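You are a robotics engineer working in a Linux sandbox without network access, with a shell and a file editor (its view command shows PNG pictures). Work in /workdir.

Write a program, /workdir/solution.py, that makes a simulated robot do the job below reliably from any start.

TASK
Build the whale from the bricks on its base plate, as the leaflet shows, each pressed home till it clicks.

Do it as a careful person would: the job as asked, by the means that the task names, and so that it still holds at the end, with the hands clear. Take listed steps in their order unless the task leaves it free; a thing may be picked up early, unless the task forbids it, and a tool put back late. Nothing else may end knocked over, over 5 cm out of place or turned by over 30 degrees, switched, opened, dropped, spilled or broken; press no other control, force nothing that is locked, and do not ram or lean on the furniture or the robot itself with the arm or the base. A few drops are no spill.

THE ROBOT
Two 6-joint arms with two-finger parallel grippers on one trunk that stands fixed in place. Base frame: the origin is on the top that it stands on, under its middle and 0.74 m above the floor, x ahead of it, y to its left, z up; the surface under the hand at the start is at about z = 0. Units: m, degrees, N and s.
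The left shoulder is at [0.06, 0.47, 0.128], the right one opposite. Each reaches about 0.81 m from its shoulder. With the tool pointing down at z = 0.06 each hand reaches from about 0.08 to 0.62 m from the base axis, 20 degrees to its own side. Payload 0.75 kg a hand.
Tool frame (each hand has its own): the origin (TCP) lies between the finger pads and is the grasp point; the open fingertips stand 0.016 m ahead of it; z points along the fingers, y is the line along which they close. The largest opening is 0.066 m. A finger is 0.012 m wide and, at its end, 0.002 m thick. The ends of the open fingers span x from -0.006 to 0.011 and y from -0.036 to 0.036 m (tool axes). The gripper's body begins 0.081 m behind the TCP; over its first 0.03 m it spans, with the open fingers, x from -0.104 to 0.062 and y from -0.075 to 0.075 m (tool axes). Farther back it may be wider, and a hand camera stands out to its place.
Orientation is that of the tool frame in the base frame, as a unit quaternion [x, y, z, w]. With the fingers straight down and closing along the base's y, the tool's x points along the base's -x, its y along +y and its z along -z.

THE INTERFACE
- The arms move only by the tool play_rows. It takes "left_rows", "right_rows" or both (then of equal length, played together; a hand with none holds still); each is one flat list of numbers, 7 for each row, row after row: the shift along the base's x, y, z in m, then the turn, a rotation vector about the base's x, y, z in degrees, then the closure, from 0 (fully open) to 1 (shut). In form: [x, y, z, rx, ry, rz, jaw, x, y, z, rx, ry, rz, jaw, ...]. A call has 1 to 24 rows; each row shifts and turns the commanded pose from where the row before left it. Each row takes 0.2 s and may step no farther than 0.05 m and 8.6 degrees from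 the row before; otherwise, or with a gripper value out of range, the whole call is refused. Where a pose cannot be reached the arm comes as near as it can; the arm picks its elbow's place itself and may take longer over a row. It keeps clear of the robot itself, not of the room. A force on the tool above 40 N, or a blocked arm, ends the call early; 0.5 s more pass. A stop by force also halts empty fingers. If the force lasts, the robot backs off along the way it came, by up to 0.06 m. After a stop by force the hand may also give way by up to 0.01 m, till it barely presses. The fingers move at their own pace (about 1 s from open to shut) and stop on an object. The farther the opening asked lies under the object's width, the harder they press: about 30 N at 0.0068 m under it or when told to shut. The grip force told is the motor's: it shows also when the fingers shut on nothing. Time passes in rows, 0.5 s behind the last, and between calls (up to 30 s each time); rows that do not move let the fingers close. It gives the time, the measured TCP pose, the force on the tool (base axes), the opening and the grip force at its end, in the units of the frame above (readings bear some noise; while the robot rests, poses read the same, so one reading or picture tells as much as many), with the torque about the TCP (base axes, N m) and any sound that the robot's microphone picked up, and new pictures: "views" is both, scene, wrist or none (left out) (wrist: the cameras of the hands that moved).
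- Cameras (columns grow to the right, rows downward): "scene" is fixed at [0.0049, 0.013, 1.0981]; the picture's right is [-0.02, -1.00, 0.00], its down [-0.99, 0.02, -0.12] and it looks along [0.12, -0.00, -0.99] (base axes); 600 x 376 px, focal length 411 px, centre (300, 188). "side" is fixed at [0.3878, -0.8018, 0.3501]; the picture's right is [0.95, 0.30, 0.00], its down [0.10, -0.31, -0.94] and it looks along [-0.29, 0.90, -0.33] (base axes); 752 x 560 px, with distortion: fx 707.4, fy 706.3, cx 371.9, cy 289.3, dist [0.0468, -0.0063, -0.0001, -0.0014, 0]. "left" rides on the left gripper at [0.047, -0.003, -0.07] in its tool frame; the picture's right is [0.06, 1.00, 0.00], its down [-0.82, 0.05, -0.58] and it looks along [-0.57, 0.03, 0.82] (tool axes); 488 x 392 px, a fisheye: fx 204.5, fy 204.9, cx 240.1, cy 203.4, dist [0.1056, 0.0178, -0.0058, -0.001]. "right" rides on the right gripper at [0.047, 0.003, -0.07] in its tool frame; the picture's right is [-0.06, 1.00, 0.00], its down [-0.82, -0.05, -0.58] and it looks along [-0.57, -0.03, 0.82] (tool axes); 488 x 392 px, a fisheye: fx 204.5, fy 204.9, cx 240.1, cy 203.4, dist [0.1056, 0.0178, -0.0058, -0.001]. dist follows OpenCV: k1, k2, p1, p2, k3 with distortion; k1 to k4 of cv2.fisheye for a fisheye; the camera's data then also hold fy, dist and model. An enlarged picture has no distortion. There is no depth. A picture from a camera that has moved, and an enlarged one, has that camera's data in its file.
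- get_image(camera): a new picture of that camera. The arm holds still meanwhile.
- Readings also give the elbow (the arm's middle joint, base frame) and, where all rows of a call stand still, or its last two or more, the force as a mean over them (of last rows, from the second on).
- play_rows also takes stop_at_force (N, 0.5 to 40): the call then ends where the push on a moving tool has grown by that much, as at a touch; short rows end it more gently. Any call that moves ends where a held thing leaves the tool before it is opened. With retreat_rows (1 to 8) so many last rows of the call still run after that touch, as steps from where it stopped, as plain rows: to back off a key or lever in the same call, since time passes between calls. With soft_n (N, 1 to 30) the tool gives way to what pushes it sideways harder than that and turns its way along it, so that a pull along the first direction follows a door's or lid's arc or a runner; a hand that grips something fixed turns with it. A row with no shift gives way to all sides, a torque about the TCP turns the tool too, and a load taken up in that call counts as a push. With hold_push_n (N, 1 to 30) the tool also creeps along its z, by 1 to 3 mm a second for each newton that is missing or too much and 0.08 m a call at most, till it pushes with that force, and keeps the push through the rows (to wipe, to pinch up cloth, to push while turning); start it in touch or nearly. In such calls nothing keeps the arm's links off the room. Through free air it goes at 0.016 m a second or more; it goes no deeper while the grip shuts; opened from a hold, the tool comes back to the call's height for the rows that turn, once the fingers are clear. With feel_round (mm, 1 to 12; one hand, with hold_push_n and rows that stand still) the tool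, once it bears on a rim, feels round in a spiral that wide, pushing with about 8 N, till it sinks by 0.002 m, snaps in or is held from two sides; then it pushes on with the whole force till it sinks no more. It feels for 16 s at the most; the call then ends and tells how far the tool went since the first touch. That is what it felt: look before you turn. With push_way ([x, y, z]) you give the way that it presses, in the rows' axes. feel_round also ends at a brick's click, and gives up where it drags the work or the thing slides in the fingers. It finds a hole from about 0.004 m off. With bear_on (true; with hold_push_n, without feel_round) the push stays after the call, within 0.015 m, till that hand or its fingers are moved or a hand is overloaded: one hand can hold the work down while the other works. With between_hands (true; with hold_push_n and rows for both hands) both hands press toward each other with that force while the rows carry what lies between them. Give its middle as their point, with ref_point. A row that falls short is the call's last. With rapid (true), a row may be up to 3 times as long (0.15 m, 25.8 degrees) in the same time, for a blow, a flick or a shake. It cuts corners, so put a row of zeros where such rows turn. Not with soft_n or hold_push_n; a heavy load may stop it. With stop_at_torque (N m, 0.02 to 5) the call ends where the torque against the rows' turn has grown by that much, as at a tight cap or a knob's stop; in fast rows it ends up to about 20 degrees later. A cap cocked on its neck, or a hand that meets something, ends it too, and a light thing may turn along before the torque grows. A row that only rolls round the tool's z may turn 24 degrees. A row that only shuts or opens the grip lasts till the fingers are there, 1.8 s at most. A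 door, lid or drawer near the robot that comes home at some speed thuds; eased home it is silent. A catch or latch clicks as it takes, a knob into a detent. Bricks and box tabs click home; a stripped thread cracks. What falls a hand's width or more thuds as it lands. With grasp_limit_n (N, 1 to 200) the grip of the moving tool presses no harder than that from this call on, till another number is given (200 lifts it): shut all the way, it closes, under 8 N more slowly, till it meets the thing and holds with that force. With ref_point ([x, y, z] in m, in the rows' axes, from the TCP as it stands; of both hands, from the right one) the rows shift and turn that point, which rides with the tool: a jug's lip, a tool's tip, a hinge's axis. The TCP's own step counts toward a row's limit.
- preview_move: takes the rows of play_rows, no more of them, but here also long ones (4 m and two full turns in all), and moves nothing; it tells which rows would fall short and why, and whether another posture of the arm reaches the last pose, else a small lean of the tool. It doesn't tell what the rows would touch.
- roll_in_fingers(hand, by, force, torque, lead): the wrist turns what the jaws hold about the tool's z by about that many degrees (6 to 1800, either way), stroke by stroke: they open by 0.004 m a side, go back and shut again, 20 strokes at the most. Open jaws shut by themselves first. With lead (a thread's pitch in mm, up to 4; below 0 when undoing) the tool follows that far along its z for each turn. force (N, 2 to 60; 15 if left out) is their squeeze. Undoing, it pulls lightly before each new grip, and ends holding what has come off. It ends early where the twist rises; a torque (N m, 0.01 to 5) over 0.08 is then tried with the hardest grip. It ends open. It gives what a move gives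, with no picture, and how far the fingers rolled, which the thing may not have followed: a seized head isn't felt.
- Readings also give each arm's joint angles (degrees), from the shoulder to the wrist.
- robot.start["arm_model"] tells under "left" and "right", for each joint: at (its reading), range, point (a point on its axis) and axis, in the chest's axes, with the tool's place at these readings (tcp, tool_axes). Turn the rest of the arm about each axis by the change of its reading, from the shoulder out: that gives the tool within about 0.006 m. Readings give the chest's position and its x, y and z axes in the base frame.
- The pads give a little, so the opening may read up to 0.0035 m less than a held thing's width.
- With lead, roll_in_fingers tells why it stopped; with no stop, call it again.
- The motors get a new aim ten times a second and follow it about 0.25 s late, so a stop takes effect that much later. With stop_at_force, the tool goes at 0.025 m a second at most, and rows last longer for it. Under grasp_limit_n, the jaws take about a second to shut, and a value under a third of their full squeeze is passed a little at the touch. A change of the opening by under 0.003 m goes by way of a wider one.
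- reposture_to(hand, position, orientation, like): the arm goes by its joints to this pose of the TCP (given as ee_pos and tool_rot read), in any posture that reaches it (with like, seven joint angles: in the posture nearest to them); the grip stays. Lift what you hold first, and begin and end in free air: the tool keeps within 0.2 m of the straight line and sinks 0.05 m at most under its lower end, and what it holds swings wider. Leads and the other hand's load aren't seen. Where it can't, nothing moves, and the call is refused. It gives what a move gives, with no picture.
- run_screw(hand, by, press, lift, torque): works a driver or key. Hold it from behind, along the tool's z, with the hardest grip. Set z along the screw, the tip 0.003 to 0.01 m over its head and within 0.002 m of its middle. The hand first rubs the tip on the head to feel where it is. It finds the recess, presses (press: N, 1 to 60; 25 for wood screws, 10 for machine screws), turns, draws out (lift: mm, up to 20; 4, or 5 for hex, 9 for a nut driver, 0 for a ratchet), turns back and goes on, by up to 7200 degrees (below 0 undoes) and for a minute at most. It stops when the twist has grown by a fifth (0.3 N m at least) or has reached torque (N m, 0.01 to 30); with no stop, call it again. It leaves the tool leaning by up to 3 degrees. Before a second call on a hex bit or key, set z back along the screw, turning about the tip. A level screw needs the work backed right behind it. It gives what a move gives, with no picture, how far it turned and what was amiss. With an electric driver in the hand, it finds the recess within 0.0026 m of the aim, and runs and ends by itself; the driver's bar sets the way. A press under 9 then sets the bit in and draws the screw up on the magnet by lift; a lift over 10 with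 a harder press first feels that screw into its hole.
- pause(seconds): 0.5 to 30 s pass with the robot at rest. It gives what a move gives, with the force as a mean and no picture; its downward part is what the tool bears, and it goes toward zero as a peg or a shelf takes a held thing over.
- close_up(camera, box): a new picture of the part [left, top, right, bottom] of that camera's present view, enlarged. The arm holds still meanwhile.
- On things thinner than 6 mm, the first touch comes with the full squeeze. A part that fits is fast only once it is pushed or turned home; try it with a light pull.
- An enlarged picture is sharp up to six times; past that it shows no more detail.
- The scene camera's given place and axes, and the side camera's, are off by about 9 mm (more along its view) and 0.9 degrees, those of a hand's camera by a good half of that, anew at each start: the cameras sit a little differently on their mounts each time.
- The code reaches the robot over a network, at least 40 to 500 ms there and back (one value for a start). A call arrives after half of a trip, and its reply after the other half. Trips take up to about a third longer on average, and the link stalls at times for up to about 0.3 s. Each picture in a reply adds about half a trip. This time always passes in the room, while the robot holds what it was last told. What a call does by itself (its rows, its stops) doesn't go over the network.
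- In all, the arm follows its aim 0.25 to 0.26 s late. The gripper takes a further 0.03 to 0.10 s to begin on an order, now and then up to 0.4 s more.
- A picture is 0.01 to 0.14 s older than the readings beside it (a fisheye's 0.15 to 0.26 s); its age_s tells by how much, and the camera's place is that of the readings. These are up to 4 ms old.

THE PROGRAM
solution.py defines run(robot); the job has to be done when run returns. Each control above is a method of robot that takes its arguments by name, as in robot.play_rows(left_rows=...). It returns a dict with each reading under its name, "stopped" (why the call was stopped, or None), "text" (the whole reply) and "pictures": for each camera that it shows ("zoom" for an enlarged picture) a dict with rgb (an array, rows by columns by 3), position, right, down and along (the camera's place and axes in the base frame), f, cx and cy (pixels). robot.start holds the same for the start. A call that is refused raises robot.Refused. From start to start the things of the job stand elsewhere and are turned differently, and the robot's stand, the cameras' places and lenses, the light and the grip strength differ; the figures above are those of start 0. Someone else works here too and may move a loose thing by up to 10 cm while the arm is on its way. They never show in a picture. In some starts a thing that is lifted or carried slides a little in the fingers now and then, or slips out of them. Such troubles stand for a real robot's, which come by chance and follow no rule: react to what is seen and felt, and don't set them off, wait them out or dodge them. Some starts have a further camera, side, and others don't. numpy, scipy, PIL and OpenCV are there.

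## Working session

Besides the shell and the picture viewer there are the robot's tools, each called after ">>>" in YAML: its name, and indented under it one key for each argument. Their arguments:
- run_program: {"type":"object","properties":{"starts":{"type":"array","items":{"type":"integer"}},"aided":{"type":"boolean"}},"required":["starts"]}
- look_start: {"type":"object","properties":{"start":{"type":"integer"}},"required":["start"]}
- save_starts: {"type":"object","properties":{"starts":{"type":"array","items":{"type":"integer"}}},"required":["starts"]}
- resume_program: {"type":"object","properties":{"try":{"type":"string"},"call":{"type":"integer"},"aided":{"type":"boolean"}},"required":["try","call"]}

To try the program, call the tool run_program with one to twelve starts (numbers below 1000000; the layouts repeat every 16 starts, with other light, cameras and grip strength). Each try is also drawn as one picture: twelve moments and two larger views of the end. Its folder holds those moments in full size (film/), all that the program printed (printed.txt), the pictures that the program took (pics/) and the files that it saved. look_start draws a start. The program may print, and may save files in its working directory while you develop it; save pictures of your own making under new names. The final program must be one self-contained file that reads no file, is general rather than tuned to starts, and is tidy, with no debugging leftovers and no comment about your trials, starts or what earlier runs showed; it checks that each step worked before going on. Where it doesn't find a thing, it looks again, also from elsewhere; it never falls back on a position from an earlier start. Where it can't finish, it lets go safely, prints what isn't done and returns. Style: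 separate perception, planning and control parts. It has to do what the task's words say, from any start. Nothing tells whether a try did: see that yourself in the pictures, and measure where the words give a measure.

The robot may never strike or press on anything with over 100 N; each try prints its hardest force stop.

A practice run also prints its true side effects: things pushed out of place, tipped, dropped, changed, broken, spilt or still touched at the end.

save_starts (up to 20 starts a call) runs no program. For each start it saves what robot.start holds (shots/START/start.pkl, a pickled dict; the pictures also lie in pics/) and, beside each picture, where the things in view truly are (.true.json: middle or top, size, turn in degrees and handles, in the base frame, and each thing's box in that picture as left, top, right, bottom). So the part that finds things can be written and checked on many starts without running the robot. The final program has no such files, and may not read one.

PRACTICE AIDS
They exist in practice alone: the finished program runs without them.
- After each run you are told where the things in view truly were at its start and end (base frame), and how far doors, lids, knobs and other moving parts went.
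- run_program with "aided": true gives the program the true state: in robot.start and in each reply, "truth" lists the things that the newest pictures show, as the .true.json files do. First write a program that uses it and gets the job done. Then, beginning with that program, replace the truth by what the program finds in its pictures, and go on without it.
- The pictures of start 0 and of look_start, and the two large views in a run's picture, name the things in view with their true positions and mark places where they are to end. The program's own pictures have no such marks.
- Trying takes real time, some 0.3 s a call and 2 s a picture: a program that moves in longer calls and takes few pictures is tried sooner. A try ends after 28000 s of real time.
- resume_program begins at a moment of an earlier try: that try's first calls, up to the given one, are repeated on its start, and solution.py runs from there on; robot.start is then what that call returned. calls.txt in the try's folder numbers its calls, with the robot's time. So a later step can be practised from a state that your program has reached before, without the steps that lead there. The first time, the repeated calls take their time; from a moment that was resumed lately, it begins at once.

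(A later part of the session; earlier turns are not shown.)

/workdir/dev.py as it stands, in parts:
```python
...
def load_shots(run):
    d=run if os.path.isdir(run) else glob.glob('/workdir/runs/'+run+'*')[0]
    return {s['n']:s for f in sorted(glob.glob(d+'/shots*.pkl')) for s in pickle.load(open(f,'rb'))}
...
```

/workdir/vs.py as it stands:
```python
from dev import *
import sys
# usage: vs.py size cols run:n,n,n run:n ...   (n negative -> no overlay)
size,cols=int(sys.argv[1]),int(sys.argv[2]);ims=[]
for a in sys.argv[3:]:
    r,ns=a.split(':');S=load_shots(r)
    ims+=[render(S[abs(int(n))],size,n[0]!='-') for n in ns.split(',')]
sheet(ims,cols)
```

View /workdir/v/l.png

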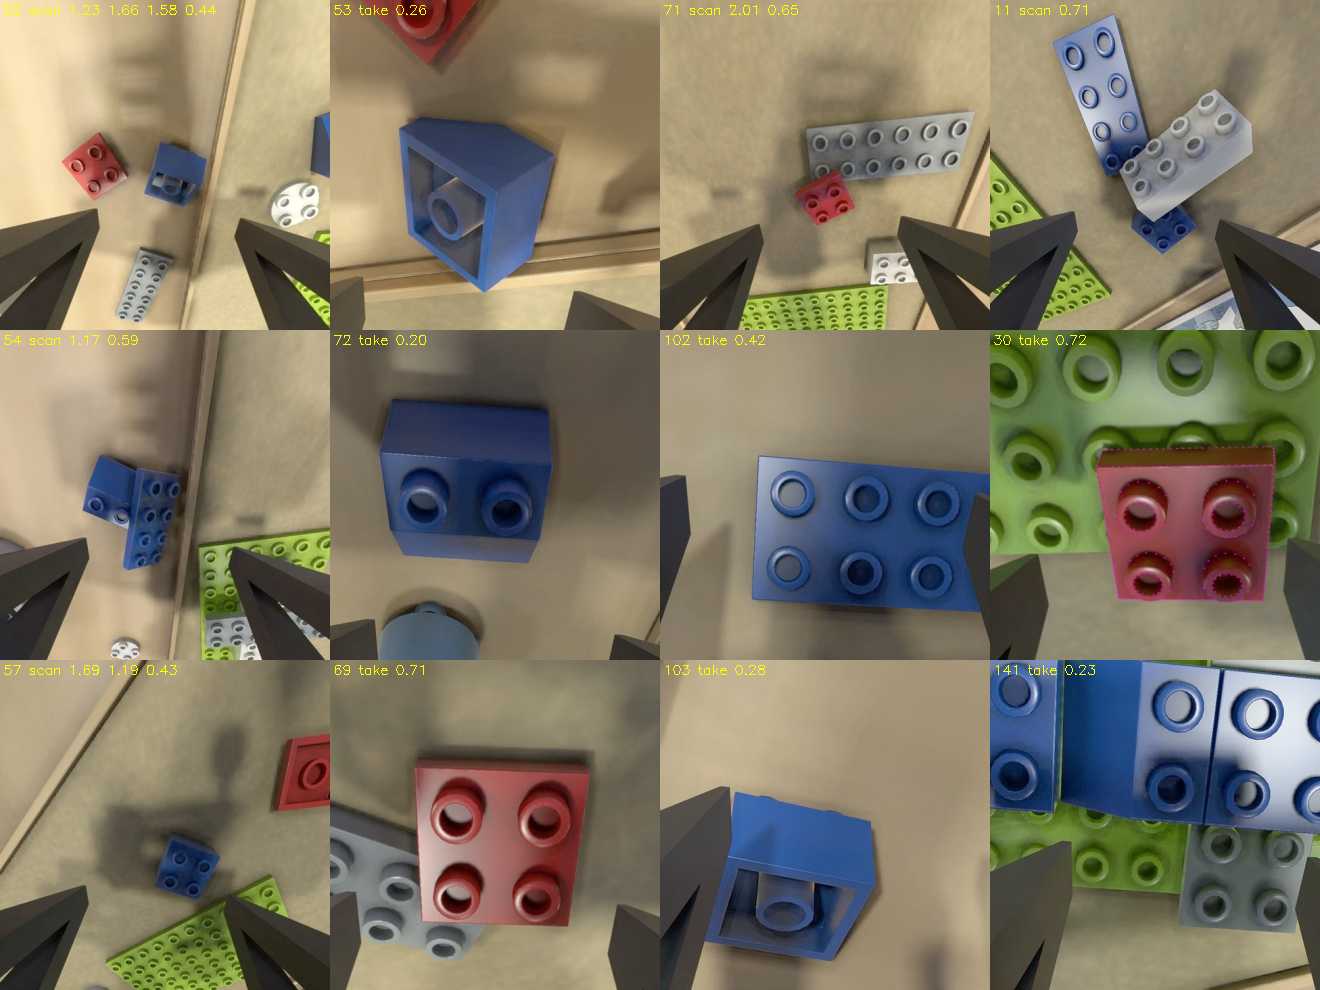

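```bash
cd /workdir && sed -n 1,125p src/c_hand.py | grep -v '^$' | sed -n 5,120p; python3 - <<'E'
import pickle
s=pickle.load(open('shots/0/start.pkl','rb'))
m=s['arm_model']['left']; 
print([(j['at'],j['range']) for j in m['joints']] if 'joints' in m else m)
E
sed -i "s#glob.glob('/workdir/runs/'+run+'\*')\[0\]#sorted(glob.glob('/workdir/runs/'+run+'*'),key=len)[0]#" dev.py; grep -n "def load_shots" -A1 dev.py
```

```text
TIP_AHEAD = 16 * MM
TCP_TO_TIPS = pose((0, 0, TIP_AHEAD))
TIP_HALF = 4.9 * MM
TIP_THICK = 1.8 * MM
TAPER_FAR, TAPER_NEAR, TAPER_IN, TAPER_OUT = 0.363, 0.2, 0.102, 0.445
class Fingers:
    """The two tapered fingers at one opening. Origin: between their tips; axes: the tool's."""
    def __init__(self, opening):
        self.gap = opening / 2
    def edges(self, _eye=None, _spacing=None):
        """The edges of the fingers' ends that their own camera sees."""
        near, far = np.array([TIP_HALF, self.gap, 0]), np.array([-TIP_HALF, self.gap, 0])
        outer = near + (0, TIP_THICK, 0)
        lines = [(near, far), (far, far + 30 * MM * np.array([-TAPER_FAR, TAPER_IN, -1])),
                 (outer, outer + 20 * MM * np.array([TAPER_NEAR, TAPER_OUT, -1]))]
        lines += [(p * (1, -1, 1), q * (1, -1, 1)) for p, q in lines]
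        share = np.linspace(0.1, 0.9, 24)[:, None]
        points = np.concatenate([p + share * (q - p) for p, q in lines])
        tangents = np.repeat([unit(q - p) for p, q in lines], len(share), 0)
        return points, tangents, np.zeros(len(points), int)
    def hides(self, eye, points, margin=0.5 * MM):
        planes = np.array([(0, 0, 1, 0), (0, -1, -TAPER_IN, -self.gap), (0, 1, TAPER_OUT, self.gap + TIP_THICK),
                           (-1, 0, TAPER_FAR, TIP_HALF), (1, 0, TAPER_NEAR, TIP_HALF)], float)
        return (convex_hides(planes, eye, points, margin)
                | convex_hides(planes * (1, -1, 1, 1), eye, points, margin))
def cover(*things):
    """A test of which points (camera frame) are hidden by any of the (body, pose in camera frame, margin)."""
    def hidden(points):
        out = np.zeros(len(points), bool)
        for body, place, margin in things:
            back = inverse(place)
            out[~out] = body.hides(back[:3, 3], apply(back, points[~out]), margin)
        return out
    return hidden
def find_fingertips(pictures, expected):
    """Pose of the fingertips in a hand camera's frame, from (picture, opening) pairs, and the fit's score."""
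    starts = np.array(list(itertools.product(range(-16, 17), range(-16, 17), range(-10, 11, 5)))) * MM
    total = np.zeros(len(starts))
    for picture, opening in pictures:
        points, tangents, _ = (v[::3] for v in Fingers(opening).edges())
        seen = apply(expected, points)
        normals = unit(picture.project(seen + 1e-4 * tangents @ expected[:3, :3].T)
                       - picture.project(seen)) @ [[0, 1], [-1, 0]]
        pixels = picture.project(seen + starts[:, None])
        gx, gy = (sample(g.sum(2), pixels) for g in picture.gradients(3.0))
        total += np.minimum(np.abs(gx * normals[:, 0] + gy * normals[:, 1]), 0.6).mean(1)
    place = pose(starts[total.argmax()]) @ expected
    loose = information_of(8 * MM, 0.4 * DEG)
    for widths in ((1.5, 0.8), (0.5, 0.3), (0.2,)):
        fits = [fit_edges(picture, Fingers(opening), place, loose, widths=widths) for picture, opening in pictures]
        fits = [f for f in fits if f.information is not None]
        turned = np.r_[np.zeros(3), difference(expected, place)[3:]]
        step = np.linalg.solve(loose + sum(f.information for f in fits),
                               loose @ turned + sum(f.information @ difference(f.pose, place) for f in fits))
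        place = nudged(place, step)
    return place, np.mean([f.score for f in fits])
class Chain:
    """An arm's kinematics as the robot reports them; the end of the chain lies between the fingertips."""
    JOINTS = [0, 1, 3, 4, 5, 6]
    def __init__(self, start, side):
        model = start["arm_model"][side]
        chest = pose(start["chest position"], Rotation.from_matrix(np.array(start["chest axes"]).T).as_matrix())
        self.home = np.array(model["at"])[self.JOINTS] * DEG
        self.points = apply(chest, np.array(model["point"])[self.JOINTS])
        self.axes = unit(np.array(model["axis"])[self.JOINTS] @ chest[:3, :3].T)
        self.tool = chest @ pose(model["tcp"], Rotation.from_matrix(np.array(model["tool_axes"]).T).as_matrix())
        self.shoulder = self.points[1]
    def forward(self, joints):
        """The fingertips' pose and its Jacobian."""
        carried, axes, points = np.eye(4), [], []
        for axis, point, angle in zip(self.axes, self.points, joints - self.home):
            axes.append(carried[:3, :3] @ axis)
            points.append(apply(carried, point))
            turn = rot(axis * angle)
            carried = carried @ pose(point - turn @ point, turn)
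        tips = carried @ self.tool @ TCP_TO_TIPS
        return tips, np.r_[np.cross(axes, tips[:3, 3] - points).T, np.transpose(axes)]
    def solve(self, target, joints):
        """Joint angles near the given ones that bring the fingertips to the target, and the distance left."""
        joints = np.array(joints, float)
        for _ in range(40):
            tips, jacobian = self.forward(joints)
            miss = difference(target, tips)
            if np.abs(miss).max() < 1e-6:
                break
            step = np.linalg.solve(jacobian.T @ jacobian + 1e-5 * np.eye(6), jacobian.T @ miss)
            joints += step * min(1.0, 0.4 / np.abs(step).max())
        return joints, np.linalg.norm(miss[:3])
class Calibration:
    """Offsets of an arm's joint readings, learnt from its camera's looks at things that lie flat.
    Such looks tell nothing of the first joint, which turns the whole arm; its offset is left as it is set.
    """
    OFFSET_SPREAD = np.array([0.7, 0.7, 1.0, 3.0, 3.0, 3.0]) * DEG
    LOOK_SPREAD = np.array([1 * MM, 1 * MM, 1.5 * MM, 0.5 * DEG, 0.5 * DEG, 0.7 * DEG])
    def __init__(self, chain):
        self.chain = chain
        self.offsets = np.zeros(6)
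        self.tracks = {}
{'at': [36.43, 9.24, 0.0, 80.49, 0.0, 91.55, 36.29], 'range': [[-175.0, 175.0], [-104.0, 70.0], [0.0, 0.0], [2.0, 178.0], [-175.0, 175.0], [-105.0, 126.0], [-175.0, 175.0]], 'point': [[0.06, 0.47, -0.048], [0.06, 0.47, 0.0], [0.06, 0.47, 0.0], [0.146, 0.4065, 0.2866], [0.3069, 0.2877, 0.2876], [0.3874, 0.2284, 0.288], [0.3855, 0.2297, 0.1833]], 'axis': [[0.0, 0.0, -1.0], [0.5938, 0.8046, 0.0], [0.0, 0.0, 0.0], [0.5938, 0.8046, 0.0], [-0.8046, 0.5938, -0.0048], [0.5938, 0.8046, 0.0001], [0.0178, -0.0132, 0.9998]], 'slides': [False, False, False, False, False, False, False], 'tcp': [0.3839, 0.231, 0.0883], 'tool_axes': [[-0.9999, 0.0015, 0.017], [0.0017, 0.9999, 0.0132], [-0.017, 0.0132, -0.9998]]}
46:def load_shots(run):
47-    d=run if os.path.isdir(run) else sorted(glob.glob('/workdir/runs/'+run+'*'),key=len)[0]
```

```bash
cd /workdir && grep -h "#.* \(take\|held\)" -A1 runs/031_start91/log.txt | awk '$1>440 && $1<600' | grep "#" | awk '{printf "%s%s ",$2,$3}'; echo; grep -h "#.* \(take\|held\)" runs/031_start5/log.txt | tail -4;  grep -h "#.* \(take\|held\)" runs/031_start10/log.txt | tail -3; OMP_NUM_THREADS=1 python3 vs.py 400 3 031_start1:-71,-69 031_start13:-75,-87 031_start5:-89 031_start10:-33
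```

```text
#54take #55held #60take #61held #65take #66held #67held #69take 
  660   #83 held
  687   #85 take
  693   #86 held
  737   #89 take
  687   #87 take
  692   #88 held
  718   #91 take
```

View /workdir/v/l.png

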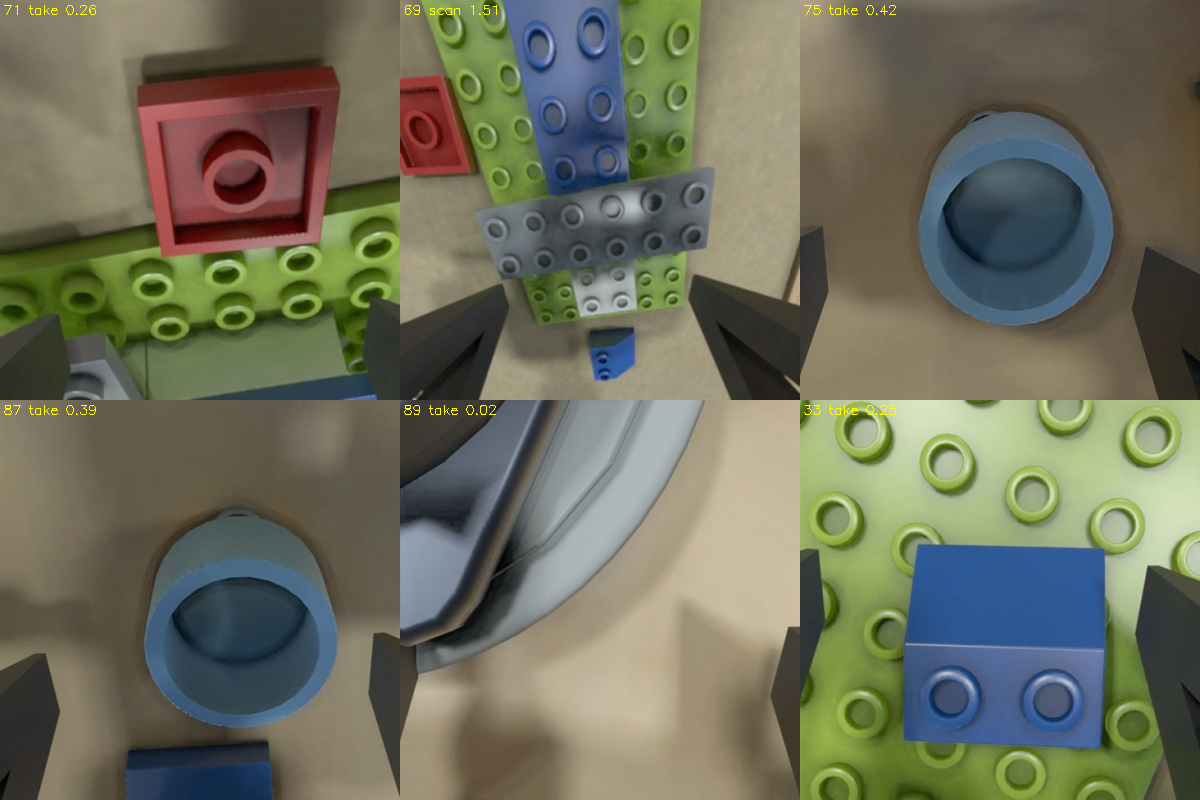

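```bash
cd /workdir && cat build.sh && python3 lint.py; ls; wc -l src/*.py
```

```text
#!/bin/bash
cd /workdir
if [ "$1" = final ]; then cat src/[a-y]_*.py | grep -v '#DBG$' > solution.py
else cat src/[a-z]_*.py $1 > solution.py; fi
python3 -m py_compile solution.py && wc -l solution.py
unused arg edges _eye
unused arg edges _spacing
undefined set()
no docstring: []
2686 lines
__pycache__
base0.py
build.sh
dev.py
e1.py
e2.py
e3.py
e4.py
e5.py
e6.py
e7.py
e8.py
ed.py
exp1.py
exp1b.py
kin0.py
lg.sh
lint.py
ov.py
ov0.py
ovd.py
ovp.py
ovx.py
pics
plot.py
rp.py
runs
shots
sol_030.py
solution.py
src
src_025
src_029
src_030
start0
t1.py
t10.py
t11.py
t12.py
t13.py
t14.py
t15.py
t16.py
t17.py
t18.py
t19.py
t2.py
t20.py
t21.py
t22.py
t23.py
t24.py
t25.py
t26.py
t27.py
t28.py
t29.py
t3.py
t30.py
t31.py
t32.py
t33.py
t34.py
t35.py
t36.py
t36_0.pkl
t36_1.pkl
t37.py
t38.py
t39.py
t4.py
t40.py
t41.py
t42.py
t43.py
t44.py
t45.py
t46.py
t47.py
t5.py
t6.py
t7.py
t8.py
t9.py
v
vs.py
   332 src/a_geometry.py
   181 src/b_fit.py
   160 src/c_hand.py
   450 src/d_scan.py
   167 src/e_table.py
   487 src/f_plan.py
   269 src/g_arm.py
   224 src/h_look.py
   262 src/i_handle.py
   206 src/j_build.py
    26 src/z_debug.py
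  2764 total
```

```bash
cd /workdir && ./build.sh final && cp solution.py sol_032.py && rm -rf src_032 && cp -r src src_032 && grep -n "DBG\|debug" solution.py | head; OMP_NUM_THREADS=1 timeout 500 python3 t11.py | tail -20
```

```text
2686 solution.py
 0 n12 0.9:0.1 L>! L R L R R L R> L L>! L L t2
 1 n12 0.8:0.1 L> L> R L> R R R R L> R L>! R t3
 2 n12 2.2:0.7 L L R L L(4.6) R L R L L>! L R t2
 3 n12 1.0:0.1 L L R L R R L>! L L L>! L R t2
 4 n12 0.5:0.1 L L L L R R L R L L L R t1
 5 n12 0.4:0.1 L> L> R R R R L> R L> L> L> R t4
 6 n12 0.9:0.3 L> L R R(2.8) R R>! L R L L> L>! R t3
 7 n12 0.7:0.1 L L> R L> L R L> R L> L L R(4.3) t3
 8 n12 0.5:0.1 L L R L R R L R L L>! L R t1
 9 n12 2.8:1.2 L L R> L R> R> L R> L L L R> t3
10 n12 1.1:0.1 L L L L R> R>! L R> L L L R> t4
11 n12 4.3:1.3 L> L R L>! L> R L R> L L> L> R t4
12 n12 1.6:0.5 L L L L> L R> L R L> L L R> t3
13 n12 0.8:0.1 L> L> R L> R R L> R R L> L> R t4
14 n12 25.8:[-21.21 -21.21   0.  ]0.7 L> L> R L> R R R R L> L> L> R t5
15 n12 0.8:0.1 L L R> L R>(3.0) L R> R> L L L L t3
```

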